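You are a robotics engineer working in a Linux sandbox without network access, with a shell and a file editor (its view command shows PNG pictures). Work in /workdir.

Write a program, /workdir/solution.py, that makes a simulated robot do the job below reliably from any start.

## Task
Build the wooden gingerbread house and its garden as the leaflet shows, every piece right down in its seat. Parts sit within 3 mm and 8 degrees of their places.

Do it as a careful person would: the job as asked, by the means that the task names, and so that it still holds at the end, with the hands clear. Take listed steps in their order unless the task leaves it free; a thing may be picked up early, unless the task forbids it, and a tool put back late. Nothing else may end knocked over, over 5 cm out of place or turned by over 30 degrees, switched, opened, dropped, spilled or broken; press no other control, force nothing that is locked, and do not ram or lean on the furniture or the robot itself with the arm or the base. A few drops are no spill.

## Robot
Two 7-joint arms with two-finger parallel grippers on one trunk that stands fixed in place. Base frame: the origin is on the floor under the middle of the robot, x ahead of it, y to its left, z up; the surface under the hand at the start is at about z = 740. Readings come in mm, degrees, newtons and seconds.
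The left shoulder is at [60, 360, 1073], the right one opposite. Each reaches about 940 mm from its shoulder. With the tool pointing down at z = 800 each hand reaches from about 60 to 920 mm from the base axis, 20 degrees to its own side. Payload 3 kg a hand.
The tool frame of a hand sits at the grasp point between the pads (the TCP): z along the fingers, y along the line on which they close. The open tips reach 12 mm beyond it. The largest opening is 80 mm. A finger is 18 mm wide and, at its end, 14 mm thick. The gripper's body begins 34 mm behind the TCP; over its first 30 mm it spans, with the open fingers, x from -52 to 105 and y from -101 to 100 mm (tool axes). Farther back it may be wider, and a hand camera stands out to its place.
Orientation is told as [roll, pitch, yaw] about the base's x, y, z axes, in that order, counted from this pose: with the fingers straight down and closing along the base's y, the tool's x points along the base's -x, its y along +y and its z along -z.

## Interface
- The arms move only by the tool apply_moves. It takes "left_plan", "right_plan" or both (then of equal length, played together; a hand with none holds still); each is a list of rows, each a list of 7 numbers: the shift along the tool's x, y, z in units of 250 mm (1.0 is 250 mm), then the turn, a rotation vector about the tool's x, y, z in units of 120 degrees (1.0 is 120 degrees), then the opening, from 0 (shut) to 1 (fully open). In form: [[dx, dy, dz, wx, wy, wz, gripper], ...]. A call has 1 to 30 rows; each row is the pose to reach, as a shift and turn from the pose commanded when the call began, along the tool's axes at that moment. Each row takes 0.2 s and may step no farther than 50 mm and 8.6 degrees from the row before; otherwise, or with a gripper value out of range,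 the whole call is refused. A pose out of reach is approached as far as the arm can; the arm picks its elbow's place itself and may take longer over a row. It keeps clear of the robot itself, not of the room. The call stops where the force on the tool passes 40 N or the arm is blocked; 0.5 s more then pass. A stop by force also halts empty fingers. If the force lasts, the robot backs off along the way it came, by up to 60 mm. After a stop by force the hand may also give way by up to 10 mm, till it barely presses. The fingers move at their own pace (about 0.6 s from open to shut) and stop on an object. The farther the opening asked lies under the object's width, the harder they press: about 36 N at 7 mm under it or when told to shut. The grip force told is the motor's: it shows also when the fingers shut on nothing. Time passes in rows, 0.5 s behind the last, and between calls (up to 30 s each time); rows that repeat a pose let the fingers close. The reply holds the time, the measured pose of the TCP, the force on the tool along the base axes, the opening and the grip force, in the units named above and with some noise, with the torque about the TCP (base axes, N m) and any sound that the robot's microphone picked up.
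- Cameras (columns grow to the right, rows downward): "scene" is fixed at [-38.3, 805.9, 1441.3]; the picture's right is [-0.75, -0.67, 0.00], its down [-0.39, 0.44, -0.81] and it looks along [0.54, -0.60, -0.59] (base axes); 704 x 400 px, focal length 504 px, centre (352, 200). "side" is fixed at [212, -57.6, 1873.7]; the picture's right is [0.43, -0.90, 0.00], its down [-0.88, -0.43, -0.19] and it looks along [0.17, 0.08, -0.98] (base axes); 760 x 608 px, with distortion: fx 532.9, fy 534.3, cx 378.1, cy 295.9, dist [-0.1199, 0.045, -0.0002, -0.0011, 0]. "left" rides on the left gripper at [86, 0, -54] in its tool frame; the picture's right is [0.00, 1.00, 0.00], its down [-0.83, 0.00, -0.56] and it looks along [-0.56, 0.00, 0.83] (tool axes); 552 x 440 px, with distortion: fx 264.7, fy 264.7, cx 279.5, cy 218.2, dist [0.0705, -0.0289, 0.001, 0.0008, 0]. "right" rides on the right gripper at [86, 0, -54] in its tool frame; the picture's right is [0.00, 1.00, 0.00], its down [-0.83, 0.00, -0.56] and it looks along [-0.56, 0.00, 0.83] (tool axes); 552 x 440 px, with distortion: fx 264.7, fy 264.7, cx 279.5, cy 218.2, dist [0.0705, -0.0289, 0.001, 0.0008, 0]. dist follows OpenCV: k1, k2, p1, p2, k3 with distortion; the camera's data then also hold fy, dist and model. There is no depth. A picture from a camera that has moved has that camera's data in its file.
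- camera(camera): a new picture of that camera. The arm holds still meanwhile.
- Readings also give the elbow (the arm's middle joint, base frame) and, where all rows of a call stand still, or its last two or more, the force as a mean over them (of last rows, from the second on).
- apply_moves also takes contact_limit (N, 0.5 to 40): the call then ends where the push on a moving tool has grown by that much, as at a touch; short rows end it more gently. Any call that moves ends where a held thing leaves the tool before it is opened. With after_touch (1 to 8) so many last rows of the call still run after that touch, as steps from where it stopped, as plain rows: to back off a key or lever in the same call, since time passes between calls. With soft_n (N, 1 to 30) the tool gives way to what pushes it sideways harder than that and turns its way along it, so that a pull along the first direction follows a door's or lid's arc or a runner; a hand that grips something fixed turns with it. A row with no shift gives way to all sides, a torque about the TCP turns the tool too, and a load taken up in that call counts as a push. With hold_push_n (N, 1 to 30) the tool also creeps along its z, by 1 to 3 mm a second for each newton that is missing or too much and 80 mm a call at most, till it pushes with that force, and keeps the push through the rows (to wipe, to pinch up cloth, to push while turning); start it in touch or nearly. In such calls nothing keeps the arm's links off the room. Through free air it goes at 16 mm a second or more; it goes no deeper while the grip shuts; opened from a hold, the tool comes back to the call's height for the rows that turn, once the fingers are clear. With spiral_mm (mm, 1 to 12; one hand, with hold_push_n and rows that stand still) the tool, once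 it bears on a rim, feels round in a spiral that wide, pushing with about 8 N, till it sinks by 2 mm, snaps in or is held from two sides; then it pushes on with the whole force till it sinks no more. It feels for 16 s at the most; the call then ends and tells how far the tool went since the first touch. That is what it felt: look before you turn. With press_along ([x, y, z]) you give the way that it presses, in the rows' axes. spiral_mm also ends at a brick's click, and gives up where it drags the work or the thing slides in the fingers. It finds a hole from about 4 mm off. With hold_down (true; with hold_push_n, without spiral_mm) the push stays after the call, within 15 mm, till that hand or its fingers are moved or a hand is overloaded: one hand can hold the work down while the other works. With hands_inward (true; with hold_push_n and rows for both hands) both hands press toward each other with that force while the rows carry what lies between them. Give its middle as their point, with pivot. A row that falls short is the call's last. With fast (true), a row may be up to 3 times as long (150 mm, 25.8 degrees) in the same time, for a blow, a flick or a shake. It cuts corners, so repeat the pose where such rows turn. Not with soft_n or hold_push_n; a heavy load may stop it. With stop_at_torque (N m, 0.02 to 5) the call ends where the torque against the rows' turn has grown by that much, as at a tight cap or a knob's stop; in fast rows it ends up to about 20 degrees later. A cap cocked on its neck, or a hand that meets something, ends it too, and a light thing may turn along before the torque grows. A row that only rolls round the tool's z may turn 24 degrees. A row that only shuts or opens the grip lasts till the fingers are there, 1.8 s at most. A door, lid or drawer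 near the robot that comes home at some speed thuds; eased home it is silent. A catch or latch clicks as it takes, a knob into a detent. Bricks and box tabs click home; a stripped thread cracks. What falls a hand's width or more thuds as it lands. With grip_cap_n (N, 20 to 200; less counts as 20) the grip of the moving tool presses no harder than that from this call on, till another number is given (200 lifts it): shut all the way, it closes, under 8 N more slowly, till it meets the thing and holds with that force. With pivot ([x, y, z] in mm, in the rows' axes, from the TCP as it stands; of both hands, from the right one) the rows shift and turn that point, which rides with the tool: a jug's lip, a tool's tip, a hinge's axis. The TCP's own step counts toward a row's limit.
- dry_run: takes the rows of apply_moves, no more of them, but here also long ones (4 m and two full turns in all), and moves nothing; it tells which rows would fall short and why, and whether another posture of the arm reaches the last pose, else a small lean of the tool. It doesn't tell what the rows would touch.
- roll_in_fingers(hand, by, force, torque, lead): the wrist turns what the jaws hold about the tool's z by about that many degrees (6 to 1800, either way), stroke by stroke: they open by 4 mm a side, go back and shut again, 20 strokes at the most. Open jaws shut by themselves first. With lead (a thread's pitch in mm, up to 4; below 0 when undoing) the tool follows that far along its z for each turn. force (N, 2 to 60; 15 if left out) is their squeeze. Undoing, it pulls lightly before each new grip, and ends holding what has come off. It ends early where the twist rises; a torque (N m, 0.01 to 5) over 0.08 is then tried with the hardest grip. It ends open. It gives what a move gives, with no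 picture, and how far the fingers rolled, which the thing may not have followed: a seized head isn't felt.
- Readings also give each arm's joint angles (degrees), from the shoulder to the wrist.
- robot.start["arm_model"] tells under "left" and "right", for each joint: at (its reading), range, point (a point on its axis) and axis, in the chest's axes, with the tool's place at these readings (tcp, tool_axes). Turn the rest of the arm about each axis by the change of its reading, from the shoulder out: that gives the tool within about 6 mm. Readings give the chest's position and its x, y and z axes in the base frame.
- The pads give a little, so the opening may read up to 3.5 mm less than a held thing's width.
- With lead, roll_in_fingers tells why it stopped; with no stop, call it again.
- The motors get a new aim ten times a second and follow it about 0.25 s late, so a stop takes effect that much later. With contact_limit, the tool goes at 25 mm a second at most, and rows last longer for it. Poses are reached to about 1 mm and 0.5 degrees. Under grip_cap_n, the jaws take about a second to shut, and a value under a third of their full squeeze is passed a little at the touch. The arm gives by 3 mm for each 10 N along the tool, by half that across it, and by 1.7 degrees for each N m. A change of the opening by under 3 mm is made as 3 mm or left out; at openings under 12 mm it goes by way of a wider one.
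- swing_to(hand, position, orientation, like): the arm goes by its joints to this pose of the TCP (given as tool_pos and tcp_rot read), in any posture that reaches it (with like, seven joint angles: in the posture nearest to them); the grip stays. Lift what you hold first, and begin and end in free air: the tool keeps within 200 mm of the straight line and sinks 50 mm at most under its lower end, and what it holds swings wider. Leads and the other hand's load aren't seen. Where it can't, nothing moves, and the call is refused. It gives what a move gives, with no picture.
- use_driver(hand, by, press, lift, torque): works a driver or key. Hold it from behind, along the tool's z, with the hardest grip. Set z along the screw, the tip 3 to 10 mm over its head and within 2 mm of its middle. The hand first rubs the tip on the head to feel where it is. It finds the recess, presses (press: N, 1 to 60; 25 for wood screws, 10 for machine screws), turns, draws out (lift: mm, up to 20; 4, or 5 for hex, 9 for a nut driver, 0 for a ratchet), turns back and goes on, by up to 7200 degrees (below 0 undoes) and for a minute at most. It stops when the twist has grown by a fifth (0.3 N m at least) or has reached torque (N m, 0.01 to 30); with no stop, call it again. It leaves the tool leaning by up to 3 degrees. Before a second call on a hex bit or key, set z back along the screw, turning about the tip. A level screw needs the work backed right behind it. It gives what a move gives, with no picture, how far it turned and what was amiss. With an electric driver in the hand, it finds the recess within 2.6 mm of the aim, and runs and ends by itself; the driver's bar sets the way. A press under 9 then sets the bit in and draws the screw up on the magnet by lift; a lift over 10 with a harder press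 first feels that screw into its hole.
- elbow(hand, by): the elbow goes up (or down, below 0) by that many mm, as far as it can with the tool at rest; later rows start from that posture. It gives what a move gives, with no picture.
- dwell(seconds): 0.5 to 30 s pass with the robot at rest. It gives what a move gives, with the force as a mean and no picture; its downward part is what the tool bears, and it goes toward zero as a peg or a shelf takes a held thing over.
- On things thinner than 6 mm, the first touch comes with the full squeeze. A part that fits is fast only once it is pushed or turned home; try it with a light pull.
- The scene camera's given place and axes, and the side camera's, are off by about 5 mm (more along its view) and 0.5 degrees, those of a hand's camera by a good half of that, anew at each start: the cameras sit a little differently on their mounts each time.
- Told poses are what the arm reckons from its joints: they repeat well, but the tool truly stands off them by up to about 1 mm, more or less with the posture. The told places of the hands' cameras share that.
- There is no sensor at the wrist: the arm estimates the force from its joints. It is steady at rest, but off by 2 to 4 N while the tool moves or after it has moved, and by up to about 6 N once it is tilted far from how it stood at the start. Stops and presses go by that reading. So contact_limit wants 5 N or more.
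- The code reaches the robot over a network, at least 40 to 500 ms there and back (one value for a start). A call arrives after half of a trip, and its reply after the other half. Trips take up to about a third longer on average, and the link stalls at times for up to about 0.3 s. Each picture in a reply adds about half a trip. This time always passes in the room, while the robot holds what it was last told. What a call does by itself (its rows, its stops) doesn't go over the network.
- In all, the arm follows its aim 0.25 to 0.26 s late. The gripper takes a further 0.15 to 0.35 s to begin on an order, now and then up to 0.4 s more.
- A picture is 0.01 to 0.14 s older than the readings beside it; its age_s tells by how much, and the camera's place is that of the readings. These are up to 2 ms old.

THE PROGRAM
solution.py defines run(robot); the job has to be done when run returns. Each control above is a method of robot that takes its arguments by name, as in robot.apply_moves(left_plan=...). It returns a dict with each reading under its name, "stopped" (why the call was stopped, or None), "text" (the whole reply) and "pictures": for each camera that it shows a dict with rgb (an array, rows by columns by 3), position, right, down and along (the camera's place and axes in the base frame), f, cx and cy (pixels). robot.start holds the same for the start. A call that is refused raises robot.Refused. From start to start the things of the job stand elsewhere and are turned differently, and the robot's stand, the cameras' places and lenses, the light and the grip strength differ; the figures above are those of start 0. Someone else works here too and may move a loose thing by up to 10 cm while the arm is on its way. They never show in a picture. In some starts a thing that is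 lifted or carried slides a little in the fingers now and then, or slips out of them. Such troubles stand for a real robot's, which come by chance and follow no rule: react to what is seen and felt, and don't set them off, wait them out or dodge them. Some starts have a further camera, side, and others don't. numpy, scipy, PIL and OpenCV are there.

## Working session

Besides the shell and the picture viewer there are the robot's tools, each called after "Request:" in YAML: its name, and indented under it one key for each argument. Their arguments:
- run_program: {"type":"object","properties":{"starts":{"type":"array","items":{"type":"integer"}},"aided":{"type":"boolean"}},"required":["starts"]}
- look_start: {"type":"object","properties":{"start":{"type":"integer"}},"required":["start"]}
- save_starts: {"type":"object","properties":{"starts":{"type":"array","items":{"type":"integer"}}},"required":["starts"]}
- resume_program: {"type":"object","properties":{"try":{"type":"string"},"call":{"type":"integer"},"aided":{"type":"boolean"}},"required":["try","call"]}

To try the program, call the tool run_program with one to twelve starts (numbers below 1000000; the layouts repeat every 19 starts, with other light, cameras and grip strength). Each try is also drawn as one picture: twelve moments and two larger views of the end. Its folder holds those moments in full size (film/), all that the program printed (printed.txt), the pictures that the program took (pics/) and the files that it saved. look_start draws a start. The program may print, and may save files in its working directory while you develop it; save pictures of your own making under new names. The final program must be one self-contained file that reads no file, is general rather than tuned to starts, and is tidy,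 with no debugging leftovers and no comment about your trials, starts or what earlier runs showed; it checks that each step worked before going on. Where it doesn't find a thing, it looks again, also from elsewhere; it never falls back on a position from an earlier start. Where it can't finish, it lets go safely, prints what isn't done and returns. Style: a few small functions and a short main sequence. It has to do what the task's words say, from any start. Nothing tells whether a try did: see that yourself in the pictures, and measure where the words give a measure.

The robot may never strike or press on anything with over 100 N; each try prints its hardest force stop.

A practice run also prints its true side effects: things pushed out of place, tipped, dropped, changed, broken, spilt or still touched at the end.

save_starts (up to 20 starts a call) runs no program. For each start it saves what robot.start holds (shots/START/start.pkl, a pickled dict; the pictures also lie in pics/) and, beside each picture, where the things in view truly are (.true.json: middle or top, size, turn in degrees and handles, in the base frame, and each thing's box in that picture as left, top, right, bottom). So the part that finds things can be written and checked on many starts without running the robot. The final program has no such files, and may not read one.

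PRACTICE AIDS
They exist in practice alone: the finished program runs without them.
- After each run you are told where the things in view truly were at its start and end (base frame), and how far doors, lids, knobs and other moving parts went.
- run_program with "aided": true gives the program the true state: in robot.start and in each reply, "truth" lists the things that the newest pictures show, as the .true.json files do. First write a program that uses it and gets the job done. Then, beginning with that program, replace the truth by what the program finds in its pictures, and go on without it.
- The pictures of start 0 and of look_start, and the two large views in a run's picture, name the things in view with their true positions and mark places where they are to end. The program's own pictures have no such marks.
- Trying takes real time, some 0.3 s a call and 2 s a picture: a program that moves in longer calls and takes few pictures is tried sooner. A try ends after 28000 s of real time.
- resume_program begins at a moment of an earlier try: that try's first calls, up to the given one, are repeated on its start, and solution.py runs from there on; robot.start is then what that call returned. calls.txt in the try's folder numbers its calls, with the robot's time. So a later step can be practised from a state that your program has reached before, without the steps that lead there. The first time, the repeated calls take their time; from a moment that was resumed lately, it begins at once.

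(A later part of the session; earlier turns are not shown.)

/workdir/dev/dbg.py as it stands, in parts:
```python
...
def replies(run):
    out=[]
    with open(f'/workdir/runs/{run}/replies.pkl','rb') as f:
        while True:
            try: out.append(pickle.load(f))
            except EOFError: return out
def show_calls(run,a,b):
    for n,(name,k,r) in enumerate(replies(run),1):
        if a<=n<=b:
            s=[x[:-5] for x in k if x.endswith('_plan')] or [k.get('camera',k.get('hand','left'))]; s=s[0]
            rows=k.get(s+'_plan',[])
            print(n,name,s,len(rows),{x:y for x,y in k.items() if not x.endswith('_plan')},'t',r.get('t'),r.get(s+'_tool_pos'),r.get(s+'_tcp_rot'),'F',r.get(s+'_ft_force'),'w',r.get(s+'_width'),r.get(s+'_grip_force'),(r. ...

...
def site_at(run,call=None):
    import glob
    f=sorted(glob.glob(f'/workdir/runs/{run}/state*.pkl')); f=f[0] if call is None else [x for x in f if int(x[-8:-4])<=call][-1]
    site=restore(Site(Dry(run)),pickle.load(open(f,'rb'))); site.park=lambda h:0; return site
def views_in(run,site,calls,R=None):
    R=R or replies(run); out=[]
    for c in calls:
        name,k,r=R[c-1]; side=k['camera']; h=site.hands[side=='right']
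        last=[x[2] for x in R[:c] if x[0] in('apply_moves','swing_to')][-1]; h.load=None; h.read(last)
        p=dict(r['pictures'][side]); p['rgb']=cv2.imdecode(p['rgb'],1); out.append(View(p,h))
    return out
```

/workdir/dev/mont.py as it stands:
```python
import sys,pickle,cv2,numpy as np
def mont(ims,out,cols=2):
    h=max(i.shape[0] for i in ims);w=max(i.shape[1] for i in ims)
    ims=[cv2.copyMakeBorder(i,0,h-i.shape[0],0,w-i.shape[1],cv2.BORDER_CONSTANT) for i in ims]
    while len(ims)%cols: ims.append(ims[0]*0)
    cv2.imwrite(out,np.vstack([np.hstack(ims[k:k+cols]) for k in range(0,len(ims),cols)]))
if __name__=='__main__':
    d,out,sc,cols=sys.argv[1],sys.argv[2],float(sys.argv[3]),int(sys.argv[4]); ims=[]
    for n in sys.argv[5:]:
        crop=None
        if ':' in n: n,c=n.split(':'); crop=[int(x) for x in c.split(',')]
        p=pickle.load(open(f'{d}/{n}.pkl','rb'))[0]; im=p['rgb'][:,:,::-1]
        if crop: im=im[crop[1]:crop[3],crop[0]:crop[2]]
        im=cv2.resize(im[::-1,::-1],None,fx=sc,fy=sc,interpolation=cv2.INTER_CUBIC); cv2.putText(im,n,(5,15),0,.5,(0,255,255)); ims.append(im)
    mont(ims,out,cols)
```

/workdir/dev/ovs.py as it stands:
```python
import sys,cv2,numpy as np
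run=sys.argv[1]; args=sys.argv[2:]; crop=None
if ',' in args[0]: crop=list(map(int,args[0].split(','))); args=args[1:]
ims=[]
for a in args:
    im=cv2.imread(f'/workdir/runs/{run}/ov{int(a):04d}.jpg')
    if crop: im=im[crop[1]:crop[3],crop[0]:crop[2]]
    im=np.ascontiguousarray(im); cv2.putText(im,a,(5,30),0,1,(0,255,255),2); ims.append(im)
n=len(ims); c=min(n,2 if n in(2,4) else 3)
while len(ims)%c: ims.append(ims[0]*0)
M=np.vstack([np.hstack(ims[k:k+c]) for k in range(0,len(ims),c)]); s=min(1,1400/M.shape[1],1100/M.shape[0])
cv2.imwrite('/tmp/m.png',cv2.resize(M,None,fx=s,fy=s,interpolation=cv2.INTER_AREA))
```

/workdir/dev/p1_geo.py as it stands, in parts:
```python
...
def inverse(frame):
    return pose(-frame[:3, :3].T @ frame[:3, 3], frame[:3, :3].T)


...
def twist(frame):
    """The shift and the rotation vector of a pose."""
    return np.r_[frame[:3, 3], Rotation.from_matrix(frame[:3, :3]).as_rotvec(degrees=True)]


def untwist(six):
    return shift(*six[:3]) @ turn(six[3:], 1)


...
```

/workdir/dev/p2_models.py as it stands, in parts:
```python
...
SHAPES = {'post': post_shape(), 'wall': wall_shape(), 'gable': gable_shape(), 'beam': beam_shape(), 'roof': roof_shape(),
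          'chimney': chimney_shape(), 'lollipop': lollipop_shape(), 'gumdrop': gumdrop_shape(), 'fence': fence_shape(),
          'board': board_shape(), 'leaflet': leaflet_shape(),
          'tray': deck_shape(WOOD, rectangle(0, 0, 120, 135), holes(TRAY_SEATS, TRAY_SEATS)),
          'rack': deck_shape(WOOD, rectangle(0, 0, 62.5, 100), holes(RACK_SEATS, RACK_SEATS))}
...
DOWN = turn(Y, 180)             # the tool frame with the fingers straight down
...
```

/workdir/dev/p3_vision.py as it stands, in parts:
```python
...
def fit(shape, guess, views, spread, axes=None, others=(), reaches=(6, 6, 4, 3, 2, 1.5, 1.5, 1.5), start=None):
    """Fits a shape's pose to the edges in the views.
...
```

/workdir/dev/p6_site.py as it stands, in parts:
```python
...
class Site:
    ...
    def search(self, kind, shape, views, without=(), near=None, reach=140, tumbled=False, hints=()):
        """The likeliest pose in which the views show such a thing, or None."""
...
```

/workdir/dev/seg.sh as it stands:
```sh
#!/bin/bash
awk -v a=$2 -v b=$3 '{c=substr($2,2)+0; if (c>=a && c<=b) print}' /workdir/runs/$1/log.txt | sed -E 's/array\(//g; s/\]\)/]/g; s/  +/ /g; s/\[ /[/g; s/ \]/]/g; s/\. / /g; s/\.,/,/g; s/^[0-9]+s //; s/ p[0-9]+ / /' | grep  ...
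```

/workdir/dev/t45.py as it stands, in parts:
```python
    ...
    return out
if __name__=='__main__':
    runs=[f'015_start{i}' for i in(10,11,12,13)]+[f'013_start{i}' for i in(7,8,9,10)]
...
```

```bash
cd /workdir/dev; ./seg.sh 019_start6 476 566 zzz 150; ./seg.sh 019_start6 800 842 'load' 150; python ovs.py 019_start6 184 198 199 200 202 203
```

```text
c487 refit post [-0.18 -0.2 0.5 0.28 0.06 2.] 0.82 #178
c487 refit post [0.33 -0.86 0.51 -0.37 -0.04 2.7] 0.85 #179
c487 refit gumdrop [0.25 -0.77 0.12 0 0.01 -0.07] 0.84 #180
c487 refit post [-0.4 -0.82 0.46 0.02 0.11 0.44] 0.82 #181
c487 refit post [0.03 -0.66 0 0.19 -0.09 -0.32] 0.84 #182
c487 search gable [([684, 73, 791.], 0.76, 0.98), ([684, 73, 790.], 0.72, 0.73), ([698, 93, 743.], 0.0, 0.0), ([699, 93, 743.], 0.0, 0.0)] #183
c498 search gable [([685, 74, 790.], 0.77, 0.91), ([685, 74, 790.], 0.77, 0.85), ([689, 62, 743.], -0.0, -0.0), ([686, 79, 743.], 0.0, 0.0)] #184
c499 LEG gable left 4.2 6 2 [-24 0 104 0.14 0 -180.] goal 
c502 refit gable [-0.16 -0.29 -0.17 0.31 0.04 0.13] 0.79 #185
c504 refit gable [1.55 0.21 0.98 0.05 -0.42 0.08] 0.76 #186
c504 refit gable [-0.62 -0.11 -0.45 -0.03 0.11 0.01] 0.79 #187
c508 gripped gable 5.6 [0.11 0.07 0.18 0.07 -0.07 0.1] 
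c511 load gable [-0.12 -0.01 0.05 -0.01 -0.95 -0.05] 0.87 still 0.87 #188
c513 load gable [0.05 -0 0.16 -0.03 -0.26 -0.02] 0.91 still 0.91 #189
c513 follow board [-0.16 0.44 0.51 0.26 -0.04 -0.01] 0.86 #190
c515 load gable [0.01 -0 0.15 0.01 0.16 0.] 0.9 still 0.9 #191
c515 follow board [0.2 -0.01 -0.27 -0.02 -0.02 0.03] 0.83 #192
c520 pushed gable True [0.09 -1.4 0.14 -0.08 -0.19 -0.14] 
c521 load gable [-0.1 0.01 0.09 0.12 0.01 0.04] 0.85 still 0.85 #193
c525 follow board [0.04 0.13 0.2 -0.01 0.01 -0.04] 0.74 #194
c525 refit gable [-0.57 -0.79 -0.74 0.02 0.31 -0.16] 0.83 #195
c525 left gable 0.83 1 [-0.57 -0.79 -0 0.02 0.31 -0.16] 
c526 LEG gable left 0.0 6 0.25 [0 0 108 0 -0 0.] goal 
c529 follow rack [-0.43 0.41 0.75 -0.07 -0.02 0.] 0.78 #196
c529 refit gable [-0.13 -1.08 -0.01 -0.74 0.08 0.36] 0.38 #197
c531 follow rack [0.3 0.26 -0.08 0.06 0.02 -0.04] 0.74 #198
c531 refit gable [-0.08 0.21 -0.01 0.49 -0.12 0.09] 0.21 #199
c531 TROUBLE the gable is not where it was 
c544 refit roof [0.26 0.68 0.73 0.12 -0 -0.01] 0.94 #200
c544 search gable [([667, 198, 808.], 1.0, 0.79), ([667, 197, 808.], 1.0, 0.76), ([667, 197, 808.], 1.0, 0.76), ([434, -91, 761.], -0.0, -0.0)] #201
c556 search gable [([667, 198, 808.], 1.0, 0.78), ([667, 198, 808.], 1.0, 0.78), ([667, 198, 808.], 1.0, 0.78), ([667, 198, 808.], 1.0, 0.77)] #202
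c557 LEG gable left 0.0 6 0.25 [0 0 108 0 -0 0.] goal 
c560 follow rack [-0.12 -0.02 0.68 -0.19 -0 -0.04] 0.78 #203
c560 refit gable [0.11 -0.18 -0.01 -0.49 -0.01 0.56] 0.39 #204
c562 follow rack [-0.03 0.06 0.02 0.21 -0 0.1] 0.75 #205
c562 refit gable [-0.06 -0.98 -0.02 -0.4 -0.08 -0.2] 0.26 #206
c562 TROUBLE the gable is not where it was 
c804 search gable [([667, 198, 808.], 1.0, 0.78), ([667, 198, 808.], 1.0, 0.78), ([667, 198, 808.], 1.0, 0.77), ([667, 198, 808.], 1.0, 0.75)] #266
c805 LEG gable left 0.0 6 0.25 [0 0 108 0 -0 0.] goal 
c808 follow rack [-0.02 0.17 0.61 -0.05 -0.01 0.02] 0.71 #267
c808 refit gable [0.04 -0.79 -0.02 -0.92 0.01 0.1] 0.38 #268
c810 follow rack [-0.13 -0.32 -0.03 -0 0.02 -0.05] 0.74 #269
c810 refit gable [0.02 1.06 0.01 1.32 -0.01 0.13] 0.45 #270
c810 follow rack [0.05 0.06 0.09 0.08 -0.01 -0.] 0.73 #271
c810 refit gable [-0.03 0.05 -0.01 -0.08 0.04 -0.03] 0.38 #272
c813 stop apply_moves stopped in row 6 (left hand): the force on the tool passed its limit at 44 N (the readings are from after the stop); the command
c814 TROUBLE the fingers missed the gable 
c816 LEG gable left 0.2 6 0.25 [0 0 108 0 -10 0.] goal 
c819 follow rack [0.31 -0.06 0.58 0.07 0.02 0.07] 0.9 #273
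c819 refit gable [-0.52 -0.63 -0.2 -0.29 -0.15 -0.14] 0.78 #274
c821 follow rack [-0.03 -0.06 0.2 -0.01 -0.02 -0.03] 0.9 #275
c821 refit gable [0.47 0.33 -0.05 0.14 0.02 0.12] 0.7 #276
c821 follow rack [0.01 0.05 -0.06 0.01 0 0.01] 0.9 #277
c821 refit gable [-0.44 -0.32 -0.49 -0.13 0.02 -0.1] 0.79 #278
c825 gripped gable 5.6 [-0.29 0.04 0.26 0.1 -0.06 -0.05] 
c829 follow board [-0.15 -0.22 -0.09 0.3 -0.16 0.06] 0.83 #280
c831 follow board [-0.63 -0.23 -0.1 -0.13 0.09 0.07] 0.77 #282
c836 pushed gable True [-0.35 0.85 0.72 -0.19 0.09 -0.26] 
c840 follow board [-0.46 -0.34 0.06 0.02 0.04 0.] 0.69 #283
c840 refit gable [0.01 0.63 0.01 -0.16 0.1 -0.18] 0.87 #284
c840 left gable 0.87 1 [0.01 0.63 0.01 -0.16 0.1 -0.18] 
c841 LEG beam left 0.0 14 0.25 [0 0 13 0 -0 90.] goal 
```

View /tmp/m.png

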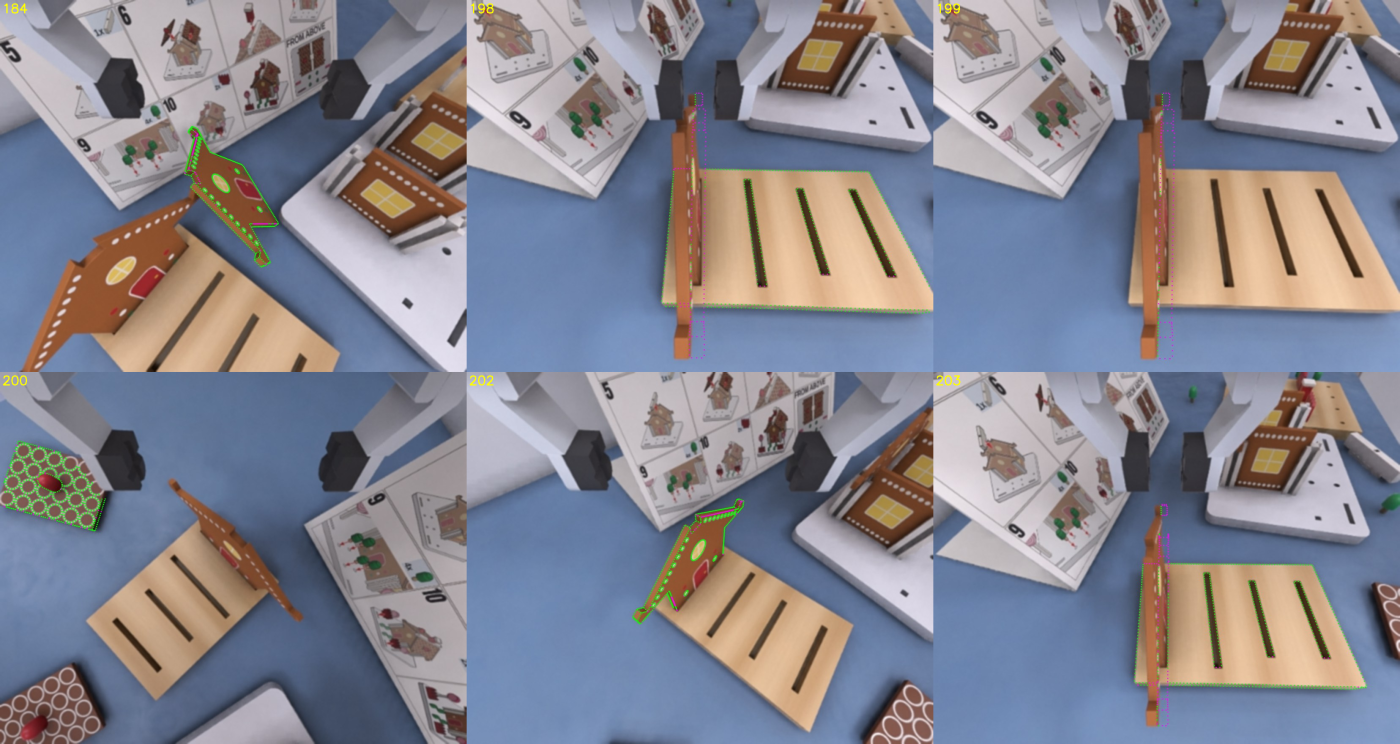

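```bash
cd /workdir/dev; ./seg.sh 019_start7 200 345 'follow' 170
```

```text
c214 refit post [0.69 0.39 0.12 -0.21 0.24 0.39] 0.84 #83
c214 refit wall [-0.07 2.77 0.28 2.02 -0.91 -0.7] 0.18 #84
c214 refit gable [-0.06 -0.11 -0.53 -0.25 0.24 0.04] 0.89 #85
c214 refit gable [0.04 -0.24 -0.37 -0.13 0.2 0.07] 0.91 #86
c214 refit roof [-0.55 0.2 0.26 0.03 0 -0.06] 0.83 #87
c214 refit roof [-0.02 0.02 0.02 0.07 0.04 -0.01] 0.94 #88
c214 search wall [([540, 270, 759.], -0.11, 1.05), ([540, 270, 759.], -0.11, 1.05), ([540, 270, 759.], -0.11, 1.05), ([540, 270, 759.], -0.11, 1.05)] #89
c224 search wall [([541, 270, 759.], -0.1, 1.06), ([541, 270, 759.], -0.1, 1.06), ([541, 270, 759.], -0.1, 1.06), ([541, 270, 759.], -0.1, 1.05)] #90
c234 refit post [0.28 -0.03 0.07 -0.25 0.01 0.24] 0.86 #91
c234 refit gable [0.05 0.35 -0.34 0.11 0.01 0.02] 0.86 #92
c234 refit gable [-0.06 0.44 -0.27 0.04 0.04 0.03] 0.91 #93
c234 refit roof [-0.29 0.03 -0.17 0.01 0.02 0.05] 0.94 #94
c234 refit roof [-0.1 -0.04 0.06 -0.09 0.02 -0.01] 0.94 #95
c234 refit wall [0.04 0.27 0.08 0.41 0.06 0.44] 0.95 #96
c234 search wall [([622, 270, 802.], 1.0, 1.07), ([622, 270, 802.], 1.0, 1.06), ([622, 270, 802.], 1.0, 1.06), ([622, 270, 802.], -1.0, 0.92)] #97
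c244 search wall [([622, 270, 802.], 1.0, 1.04), ([622, 270, 802.], 1.0, 1.04), ([622, 270, 802.], 1.0, 1.04), ([622, 270, 802.], 1.0, 1.04)] #98
c246 LEG wall right 18.5 79 2 [0 10.33 9.4 -62.8 -62.8 -73.2] hand 
c250 refit wall [-0.53 -1.7 0.91 -0.52 -0 0.06] 0.93 #99
c252 refit wall [0.6 -0.14 0.61 0.02 -0.05 0.1] 0.91 #100
c252 refit wall [-0.63 0.82 -0.9 0.18 0.24 0.32] 0.9 #101
c257 gripped wall 78.0 [0.18 0.25 -0.16 -0.24 -0.22 0.04] 
c260 load wall [-0.56 0.08 0.06 0.24 -0.14 -0.02] 0.79 still 0.79 #102
c263 load wall [-0.45 0.03 0.07 0.18 -0.07 -0.06] 0.83 still 0.83 #103
c267 refit wall [-0.89 0.64 -1.99 -0.07 -0.18 0.13] 0.88 #104
c269 refit wall [-1.2 -0.13 -1.12 0.08 0.39 -0.02] 0.9 #105
c269 refit wall [-0.52 0.05 -0.29 -0.03 0.21 0.03] 0.9 #106
c273 gripped wall 5.6 [-0.3 0.24 0.06 0.25 -0.02 -0.03] 
c277 load wall [-0 -0.07 -0.13 0.07 0.11 -0.14] 0.92 still 0.92 #107
c280 LEG wall left 0.0 6 0.25 [-0.3 -0.07 80.8 0.22 0.12 179.86] goal 
c282 load wall [0.17 -0.07 -0.11 0.1 0.32 -0.14] 0.93 still 0.93 #108
c284 load wall [0.22 -0.08 -0.09 0.1 0.32 -0.12] 0.96 still 0.96 #110
c288 pushed wall False [-2.18 -0.38 54.98 0.02 0.12 0.16] 
c289 felt wall [-1.63 -0.36 50.38 0.02 0.02 0.16] 
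c293 load wall [10.39 0.21 -3.18 -0.25 0 -0.46] 0.57 MOVED 0.52 #112
c294 LEG wall left 0.0 6 0.25 [-10.69 0.31 77.76 0.04 -0.4 179.54] goal 
c296 load wall [9.83 0.15 4.4 0.08 -0.01 -0.25] 0.59 MOVED 0.57 #114
c298 load wall [0.01 0.07 -0.03 0.02 0.04 -0.07] 0.61 still 0.61 #116
c299 LEG wall left 0.0 6 0.25 [-20.53 0.64 82.13 0.09 -0.24 179.21] goal 
c302 load wall [-0.02 -0.09 -0.03 0.01 0.04 0.04] 0.72 still 0.72 #118
c304 load wall [-0.03 -0.04 -0 0.02 -0.01 0.01] 0.72 still 0.72 #120
c308 pushed wall False [1.03 -0.86 19.17 0.03 -0.48 0.03] 
c309 felt wall [1.98 -0.27 17.42 -0.07 -0.87 0.13] 
c313 refit wall [0.02 -0.04 0.19 -0.1 -0.02 0.08] 0.44 #123
c321 refit wall [-0.11 0.47 0.14 0.2 -0.23 -0.12] 0.33 #125
c321 left wall 0.33 5 [-0.09 0.43 0.33 0.11 -0.25 -0.03] 
c321 TROUBLE the wall did not stay in its place 
c331 refit post [0.77 0.65 0.1 0.56 -0.87 0.56] 0.5 #126
c331 refit post [-0.26 -0.08 -0.45 0.3 -0.1 -0.18] 0.9 #127
c331 refit post [-0.4 1.05 0.34 0.85 -0.03 1.03] 0.6 #128
c331 refit post [-0.42 0.04 0.24 0.11 0.28 0.65] 0.81 #129
c331 refit chimney [-0.06 -0.15 -0.08 0 0 0.22] 0.84 #130
c331 refit gumdrop [-0.35 0.06 -0.1 -0.01 -0.01 -0.14] 0.81 #131
c331 search wall [([710, 31, 841.], 0.72, 0.84), ([710, 31, 841.], 0.72, 0.79), ([710, 31, 841.], 0.72, 0.79), ([710, 31, 841.], -0.72, 0.66)] #132
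c340 search wall [([710, 31, 842.], 0.72, 0.78), ([710, 31, 842.], 0.72, 0.78), ([710, 31, 842.], 0.72, 0.78), ([710, 31, 842.], -0.72, 0.69)] #133
c341 LEG wall left 1.1 6 0.25 [0 0 81 0 -25 0.] goal 
c345 refit wall [1.81 -0.31 -0.5 0 -0.43 -0.13] 0.94 #134
```

```bash
cd /workdir/dev; python ovs.py 019_start7 108 110 111 112 114 120; OMP_NUM_THREADS=1 python -c "
from dbg import *
show_calls('019_start7',281,294)"; ./seg.sh 019_start7 280 294 zzz 150
```

```text
281 apply_moves left 13 {} t 565.5 [715.0, 30.1, 963.5] [0.2, -0.1, -2.0] F [0.5, 0.3, -0.4] w 5.6 20.3 
282 camera left 0 {'camera': 'left'} t None None None F None w None None 
283 apply_moves left 3 {} t 567.1 [714.7, 29.3, 920.4] [0.1, -0.1, -2.0] F [-0.5, 0.4, 0.0] w 5.6 19.7 
284 camera left 0 {'camera': 'left'} t None None None F None w None None 
285 apply_moves left 1 {} t 568.3 [714.4, 29.4, 917.3] [0.1, -0.1, -2.0] F [0.8, 3.2, 0.2] w 5.6 20.2 
286 apply_moves left 2 {'contact_limit': 9} t 569.3 [714.3, 29.0, 911.3] [0.1, -0.1, -2.0] F [1.5, 0.8, 0.6] w 5.6 19.9 
287 apply_moves left 6 {'contact_limit': 9} t 571.1 [714.0, 29.5, 906.1] [0.2, -0.6, -1.6] F [-0.2, 0.9, 4.4] w 5.6 20.3 
288 apply_moves left 13 {'contact_limit': 9} t 572.8 [716.2, 29.7, 893.9] [0.2, -0.5, -1.6] F [1.2, 1.8, 1.8] w 5.6 19.8 stopped in row 5 (left hand): the force on the tool changed by as much
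289 apply_moves left 5 {'hold_push_n': 10, 'press_along': [0.010512636563618059, -0.0037616462352837938, 0.9999376653017336]} t 574.4 [715.8, 29.7, 889.3] [0.2, -0.4, -1.6] F [3.3, -1.1, 6.1] w 5.6 20.2 
290 apply_moves left 10 {'contact_limit': 9} t 576.4 [718.8, 30.4, 870.0] [0.2, -0.6, -1.6] F [3.7, 0.1, 2.5] w 5.6 19.7 stopped in row 7 (left hand): the force on the tool changed by as much
291 apply_moves left 9 {'contact_limit': 25} t 578.8 [718.2, 30.8, 911.7] [0.2, -0.6, -1.6] F [-0.3, 1.4, -1.8] w 5.6 19.3 
292 apply_moves left 1 {} t 579.6 [713.4, 29.1, 920.0] [0.2, -0.6, -1.6] F [1.3, 1.2, -1.9] w 5.6 20.4 
293 camera left 0 {'camera': 'left'} t None None None F None w None None 
294 dry_run left 12 {} t None None None F None w None None 
c280 LEG wall left 0.0 6 0.25 [-0.3 -0.07 80.8 0.22 0.12 179.86] goal 
c282 load wall [0.17 -0.07 -0.11 0.1 0.32 -0.14] 0.93 still 0.93 #108
c282 follow board [0.18 -0.59 0.3 0.12 0.1 0.02] 0.86 #109
c284 load wall [0.22 -0.08 -0.09 0.1 0.32 -0.12] 0.96 still 0.96 #110
c284 follow board [-0.01 -0.21 -0.02 0.01 0.03 0.01] 0.85 #111
c288 pushed wall False [-2.18 -0.38 54.98 0.02 0.12 0.16] 
c289 felt wall [-1.63 -0.36 50.38 0.02 0.02 0.16] 
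c293 load wall [10.39 0.21 -3.18 -0.25 0 -0.46] 0.57 MOVED 0.52 #112
c293 follow board [-0.47 -0.2 0.26 -0.02 0 0.21] 0.84 #113
c294 LEG wall left 0.0 6 0.25 [-10.69 0.31 77.76 0.04 -0.4 179.54] goal 
```

View /tmp/m.png

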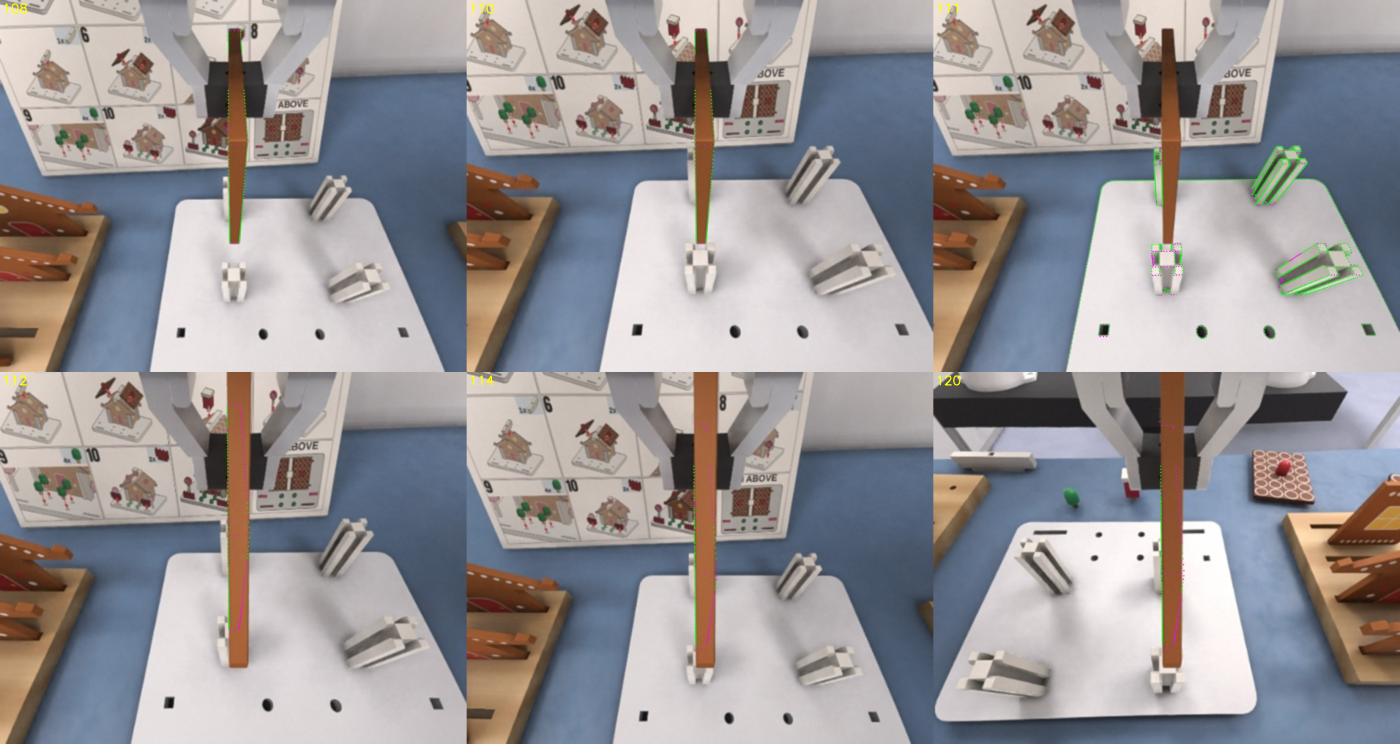

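```bash
cd /workdir/dev; python - <<'E'
import cv2,numpy as np
ims=[]
for n,(x0,y0,x1,y1) in ((110,(450,250,670,720)),(111,(450,250,670,720)),(106,(430,180,700,760)),(103,(150,100,950,860))):
    im=cv2.imread(f'/workdir/runs/019_start7/ov{n:04d}.jpg')[y0:y1,x0:x1]; s=760/im.shape[0]; ims.append(cv2.resize(im,(int(im.shape[1]*s),760),interpolation=cv2.INTER_CUBIC))
cv2.imwrite('/tmp/m.png',np.hstack(ims))
E
```

```text
(no output)
```

View /tmp/m.png

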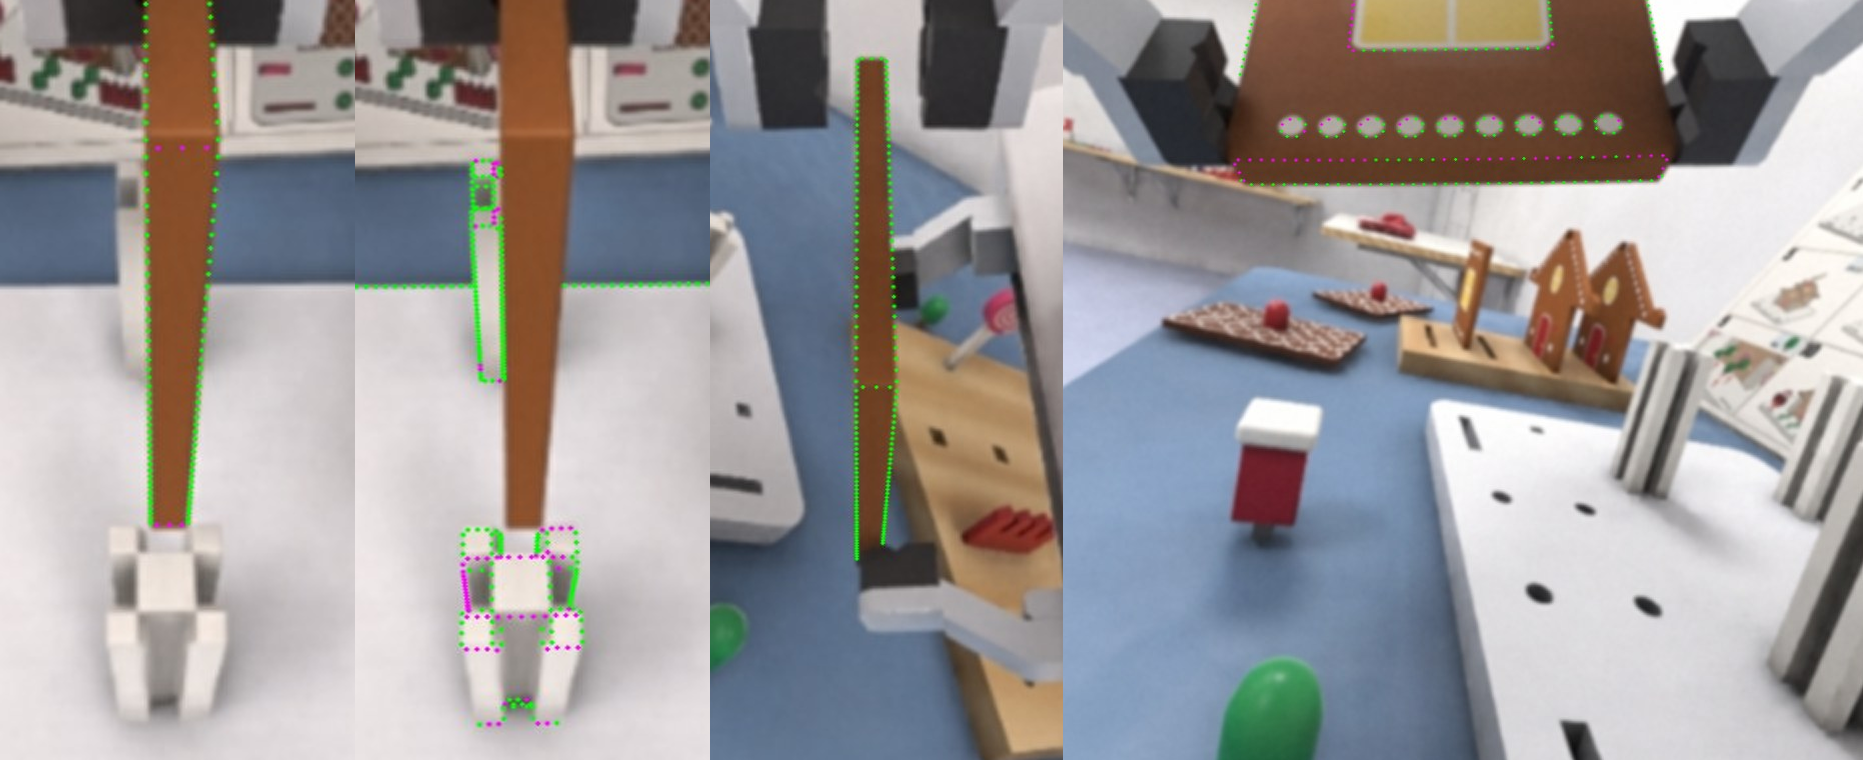

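```bash
cd /workdir/dev; python - <<'E'
import glob,re,collections,numpy as np
S=collections.defaultdict(list)
for f in glob.glob('/workdir/runs/01[5-9]_start*/log.txt'):
    st=None
    for l in open(f):
        if ' LEG ' in l: st='pick'
        if ' gripped ' in l or 'TROUBLE' in l: st=None
        m=re.search(r' load (\w+) \[.*\] ([\d.]+) (\w+)',l)
        if m: S['load',m[1],m[3]].append(float(m[2]))
        m=re.search(r' refit (\w+) \[.*\] ([\d.]+)',l)
        if m and st: S['pick',m[1]].append(float(m[2]))
for k,v in sorted(S.items()): print(k,len(v),np.sort(v)[:9],np.percentile(v,[25,50]))
E
cat t53.py
```

```text
('load', 'beam', 'still') 39 [0.81 0.84 0.87 0.88 0.89 0.89 0.89 0.91 0.92] [0.92 0.95]
('load', 'chimney', 'MOVED') 2 [0.63 0.78] [0.6675 0.705 ]
('load', 'chimney', 'still') 40 [0.66 0.68 0.69 0.7  0.7  0.71 0.72 0.72 0.72] [0.735 0.75 ]
('load', 'fence', 'MOVED') 2 [0.71 0.76] [0.7225 0.735 ]
('load', 'fence', 'still') 38 [0.74 0.74 0.76 0.77 0.78 0.79 0.8  0.81 0.81] [0.81  0.855]
('load', 'gable', 'MOVED') 1 [0.7] [0.7 0.7]
('load', 'gable', 'still') 64 [0.81 0.84 0.84 0.85 0.85 0.86 0.87 0.87 0.87] [0.88 0.9 ]
('load', 'gumdrop', 'MOVED') 7 [0.6  0.67 0.69 0.76 0.8  0.81 0.82] [0.68 0.76]
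('load', 'gumdrop', 'still') 115 [0.6  0.6  0.65 0.66 0.67 0.68 0.68 0.7  0.72] [0.77 0.81]
('load', 'lollipop', 'MOVED') 1 [0.64] [0.64 0.64]
('load', 'lollipop', 'still') 55 [0.62 0.68 0.7  0.72 0.72 0.73 0.73 0.73 0.74] [0.775 0.87 ]
('load', 'post', 'MOVED') 10 [0.5  0.63 0.67 0.75 0.75 0.76 0.78 0.84 0.85] [0.69  0.755]
('load', 'post', 'still') 162 [0.48 0.66 0.7  0.71 0.72 0.72 0.73 0.75 0.77] [0.86 0.9 ]
('load', 'roof', 'MOVED') 4 [0.77 0.8  0.85 0.85] [0.7925 0.825 ]
('load', 'roof', 'still') 121 [0.86 0.88 0.88 0.89 0.89 0.89 0.89 0.89 0.89] [0.92 0.93]
('load', 'wall', 'MOVED') 2 [0.57 0.59] [0.575 0.58 ]
('load', 'wall', 'still') 80 [0.54 0.61 0.71 0.72 0.72 0.79 0.79 0.81 0.82] [0.89 0.92]
('pick', 'beam') 73 [0.03 0.09 0.85 0.88 0.89 0.89 0.91 0.91 0.92] [0.93 0.94]
('pick', 'chimney') 66 [0.65 0.67 0.67 0.68 0.68 0.68 0.68 0.68 0.68] [0.72 0.75]
('pick', 'fence') 81 [0.64 0.65 0.67 0.69 0.7  0.7  0.7  0.7  0.71] [0.74 0.77]
('pick', 'gable') 172 [0.09 0.21 0.23 0.26 0.26 0.26 0.3  0.3  0.32] [0.77 0.82]
('pick', 'gumdrop') 268 [0.11 0.49 0.54 0.55 0.55 0.55 0.56 0.58 0.58] [0.68 0.73]
('pick', 'lollipop') 110 [0.63 0.64 0.67 0.68 0.69 0.71 0.71 0.72 0.72] [0.77  0.815]
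('pick', 'post') 283 [0.53 0.53 0.54 0.72 0.73 0.73 0.74 0.74 0.74] [0.8  0.84]
('pick', 'roof') 137 [0.12 0.82 0.84 0.86 0.87 0.87 0.88 0.88 0.88] [0.9  0.92]
('pick', 'wall') 144 [0.33 0.44 0.68 0.72 0.72 0.72 0.73 0.73 0.74] [0.77 0.82]
from dbg import *
import dbg,re
for run in sys.argv[1:]:
    R=replies(run); cur=None; out=[]; n=0
    for l in open(f'../runs/{run}/log.txt'):
        w=l.split()
        if len(w)<5: continue
        if w[3]=='LEG': cur=dict(kind=w[4],six=np.array(re.search(r'\[(.*)\]',l)[1].split(),float),n=0,width=float(w[7]),play=float(w[8]))
        if cur and w[3]=='gripped': cur['err']=np.array(re.search(r'\[(.*)\]',l)[1].split(),float)
        if cur and w[3]=='load' and cur['n']==0 and 'err' in cur:
            c=int(w[1][1:]); site=site_at(run,c); v=views_in(run,site,[c],R)[0]; cur['n']=1; h=v.hand; n+=1
            h.bias=inverse(h.offset@h.reading)@v.tool
            G=untwist(cur['six'])@inverse(DOWN); part=Thing(cur['kind'],untwist(-cur['err']*(1,0,1,0,1,0))@inverse(G),h)
            h.load,h.grip,h.hold=part,Grip(G,cur['width'],0,cur['play']),part.local; log=[]
            dbg.note=lambda *a,**k:log.append(a); dbg.check_load(site,h,v); a=log[-1]
            if a[4]!='still' or a[3]<0.6: print(run[2:],c,a[1],round(cur['six'][4]),a[2].round(1),round(a[3],2),a[4],round(a[5],2),'| was',re.sub(r' +',' ',re.search(r'\[(.*?)\]',l)[1]),flush=True)
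    print(run,n)
```

```bash
cd /workdir/dev; cat > t57.py <<'E'
from dbg import *
import re
def cases(run,kinds):
    R=replies(run); cur=None
    for l in open(f'../runs/{run}/log.txt'):
        w=l.split()
        if len(w)<5: continue
        if w[3]=='LEG': cur=dict(kind=w[4],six=np.array(re.search(r'\[(.*)\]',l)[1].split(),float),width=float(w[7]),play=float(w[8]),to=w[-1],n=0)
        if cur and w[3]=='gripped': cur['err']=np.array(re.search(r'\[(.*)\]',l)[1].split(),float)
        if cur and w[3]=='load' and cur['kind'] in kinds and cur['to']=='goal' and cur['n']<2:
            c=int(w[1][1:]); site=site_at(run,c); v=views_in(run,site,[c],R)[0]; cur['n']+=1
            G=untwist(cur['six'])@inverse(DOWN); e=cur.get('err',np.zeros(6))
            yield c,cur,site,v,untwist(-e*(1,0,1,0,1,0))@inverse(G)
if __name__=='__main__':
  for run in sys.argv[1:]:
    for c,cur,site,v,local in cases(run,('wall','gable')):
        sh=SHAPES[cur['kind']]; g=v.tool@local; out=[]
        for reaches in ((2,2,1.5,1.5),(8,6,5,4,3,2,1.5,1.5)):
            f,s=fit(sh,g,[v],[1.5,.15,1.5,.25,2,.25],v.tool,(),reaches); e=twist(inverse(g)@f); out+=[e[[0,2,4]].round(1),round(s,2)]
        print(run[4:],c,cur['kind'],'err' in cur,cur['six'][[0,2,4]].round(),*out)
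E
OMP_NUM_THREADS=1 python t57.py 019_start7 019_start6 019_start5 018_start21 018_start23
```

```text
start7 282 wall False [-0. 81.  0.] [ 1.8  0.8 -1. ] 0.89 [ 1.8  1.3 -0.7] 0.9
start7 284 wall False [-0. 81.  0.] [ 1.8  0.8 -1. ] 0.91 [ 1.8  1.3 -0.8] 0.93
start7 296 wall False [-11.  78.  -0.] [ 1.3  0.7 -0.6] 0.49 [ 2.5  1.3 -1.6] 0.51
start7 298 wall False [-11.  78.  -0.] [ 1.5  0.7 -0.6] 0.43 [ 2.5  1.  -1.3] 0.46
start7 302 wall False [-21.  82.  -0.] [-0.3  0.1  0.1] 0.64 [ 1.3  0.4 -0.8] 0.65
start7 304 wall False [-21.  82.  -0.] [-0.3 -0.1  0. ] 0.64 [ 1.   0.3 -0.6] 0.64
start7 356 wall True [  0.  81. -25.] [ 0.2  0.1 -0.2] 0.9 [ 0.2  0.1 -0.2] 0.89
start7 358 wall True [  0.  81. -25.] [ 0.2  0.1 -0.2] 0.9 [ 0.2  0.1 -0.2] 0.9
start7 382 wall True [13. 81. 25.] [0.4 0.1 0.3] 0.89 [0.4 0.1 0.3] 0.89
start7 384 wall True [13. 81. 25.] [-0.8  0.7  0.6] 0.87 [-0.8  0.7  1. ] 0.88
start6 382 wall False [-0. 81. -0.] [-0.7  0.4  0.2] 0.92 [-1.   0.5  0.3] 0.92
start6 384 wall False [-0. 81. -0.] [-0.4  0.3  0.1] 0.92 [-0.8  0.4  0.2] 0.92
start6 410 wall True [-26.  81. -35.] [-0.   0.1 -0.1] 0.82 [-1.2 -0.4  0.6] 0.85
start6 412 wall True [-26.  81. -35.] [-0.1  0.1 -0.1] 0.83 [-1.2 -0.3  0.5] 0.87
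start6 511 gable True [-24. 104.   0.] [-1.1 -0.6  0.1] 0.77 [-1.8 -0.8  1. ] 0.81
start6 513 gable True [-24. 104.   0.] [-1.5 -0.5  0.3] 0.75 [-1.5 -0.9  0.7] 0.83
start6 829 gable True [  0. 108. -10.] [ 1.6 -0.5 -0.9] 0.8 [ 0.8 -1.  -0.3] 0.85
start6 831 gable True [  0. 108. -10.] [ 1.5 -0.5 -0.9] 0.82 [ 0.6 -1.  -0.2] 0.85
start5 321 wall True [28. 77. 50.] [ 0.4 -0.2 -0.2] 0.83 [0.3 0.4 0.1] 0.85
start5 324 wall True [28. 77. 50.] [ 0.1 -0.1  0. ] 0.87 [-0.   0.4  0.4] 0.88
start5 353 wall True [-26.  81. -35.] [-0.  -0.6  0.5] 0.85 [-0.1 -0.6  0.5] 0.85
start5 355 wall True [-26.  81. -35.] [ 0.  -0.5  0.4] 0.84 [-0.2 -0.6  0.5] 0.84
start5 380 gable True [  0. 108.  -0.] [-0.2  0.2  0.3] 0.85 [-0.2  0.2  0.3] 0.85
start5 382 gable True [  0. 108.  -0.] [-0.1  0.2  0.2] 0.84 [-0.1  0.2  0.2] 0.84
start5 405 gable True [  0. 108.  -0.] [-0.2  0.  -0.1] 0.81 [-0.8 -0.7  0.3] 0.85
start5 407 gable True [  0. 108.  -0.] [ 0.1  0.3 -0.3] 0.79 [ 0.   0.2 -0.3] 0.8
start21 165 wall True [26. 81. 35.] [-0.1 -0.5  0.2] 0.88 [-0.1 -0.5  0.2] 0.88
start21 167 wall True [26. 81. 35.] [-0.2 -0.5  0.3] 0.88 [-0.2 -0.5  0.3] 0.88
start21 190 wall True [26. 81. 35.] [-0.2 -0.5  0.2] 0.87 [-0.2 -0.5  0.2] 0.87
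start21 192 wall True [26. 81. 35.] [-0.2 -0.5  0.2] 0.87 [-0.2 -0.5  0.2] 0.87
start21 215 gable True [  0. 108.  -0.] [ 0.2 -0.2 -0. ] 0.88 [ 0.2 -0.3 -0.1] 0.88
start21 217 gable True [  0. 108.  -0.] [ 0.2 -0.2  0. ] 0.88 [ 0.2 -0.3 -0. ] 0.88
start21 240 gable True [  0. 108.  -0.] [ 0.9 -0.2 -0.7] 0.81 [ 0.  -1.3 -0.1] 0.84
start21 242 gable True [  0. 108.  -0.] [ 1.1 -0.2 -0.9] 0.81 [ 0.2 -1.2 -0.2] 0.86
start23 163 wall True [-26.  81. -35.] [-0.4  0.1  0.5] 0.87 [-0.4  0.1  0.5] 0.87
start23 165 wall True [-26.  81. -35.] [-0.3  0.1  0.3] 0.87 [-0.4  0.2  0.4] 0.88
start23 190 wall True [26. 81. 35.] [ 0.1 -1.  -0. ] 0.86 [ 0.1 -1.  -0. ] 0.86
start23 192 wall True [26. 81. 35.] [ 0.4 -1.1 -0.3] 0.87 [ 0.4 -1.1 -0.3] 0.87
start23 215 gable True [  0. 108.  -0.] [-0.1  0.1 -0. ] 0.84 [-0.1  0.1 -0. ] 0.85
start23 217 gable True [  0. 108.  -0.] [ 0.1  0.2 -0.1] 0.84 [ 0.1  0.2 -0.1] 0.85
start23 240 gable True [  0. 108.  -0.] [-0.7 -0.3  0.4] 0.86 [-0.7 -0.3  0.4] 0.86
start23 242 gable True [  0. 108.  -0.] [-0.5 -0.3  0.3] 0.87 [-0.5 -0.3  0.3] 0.87
```

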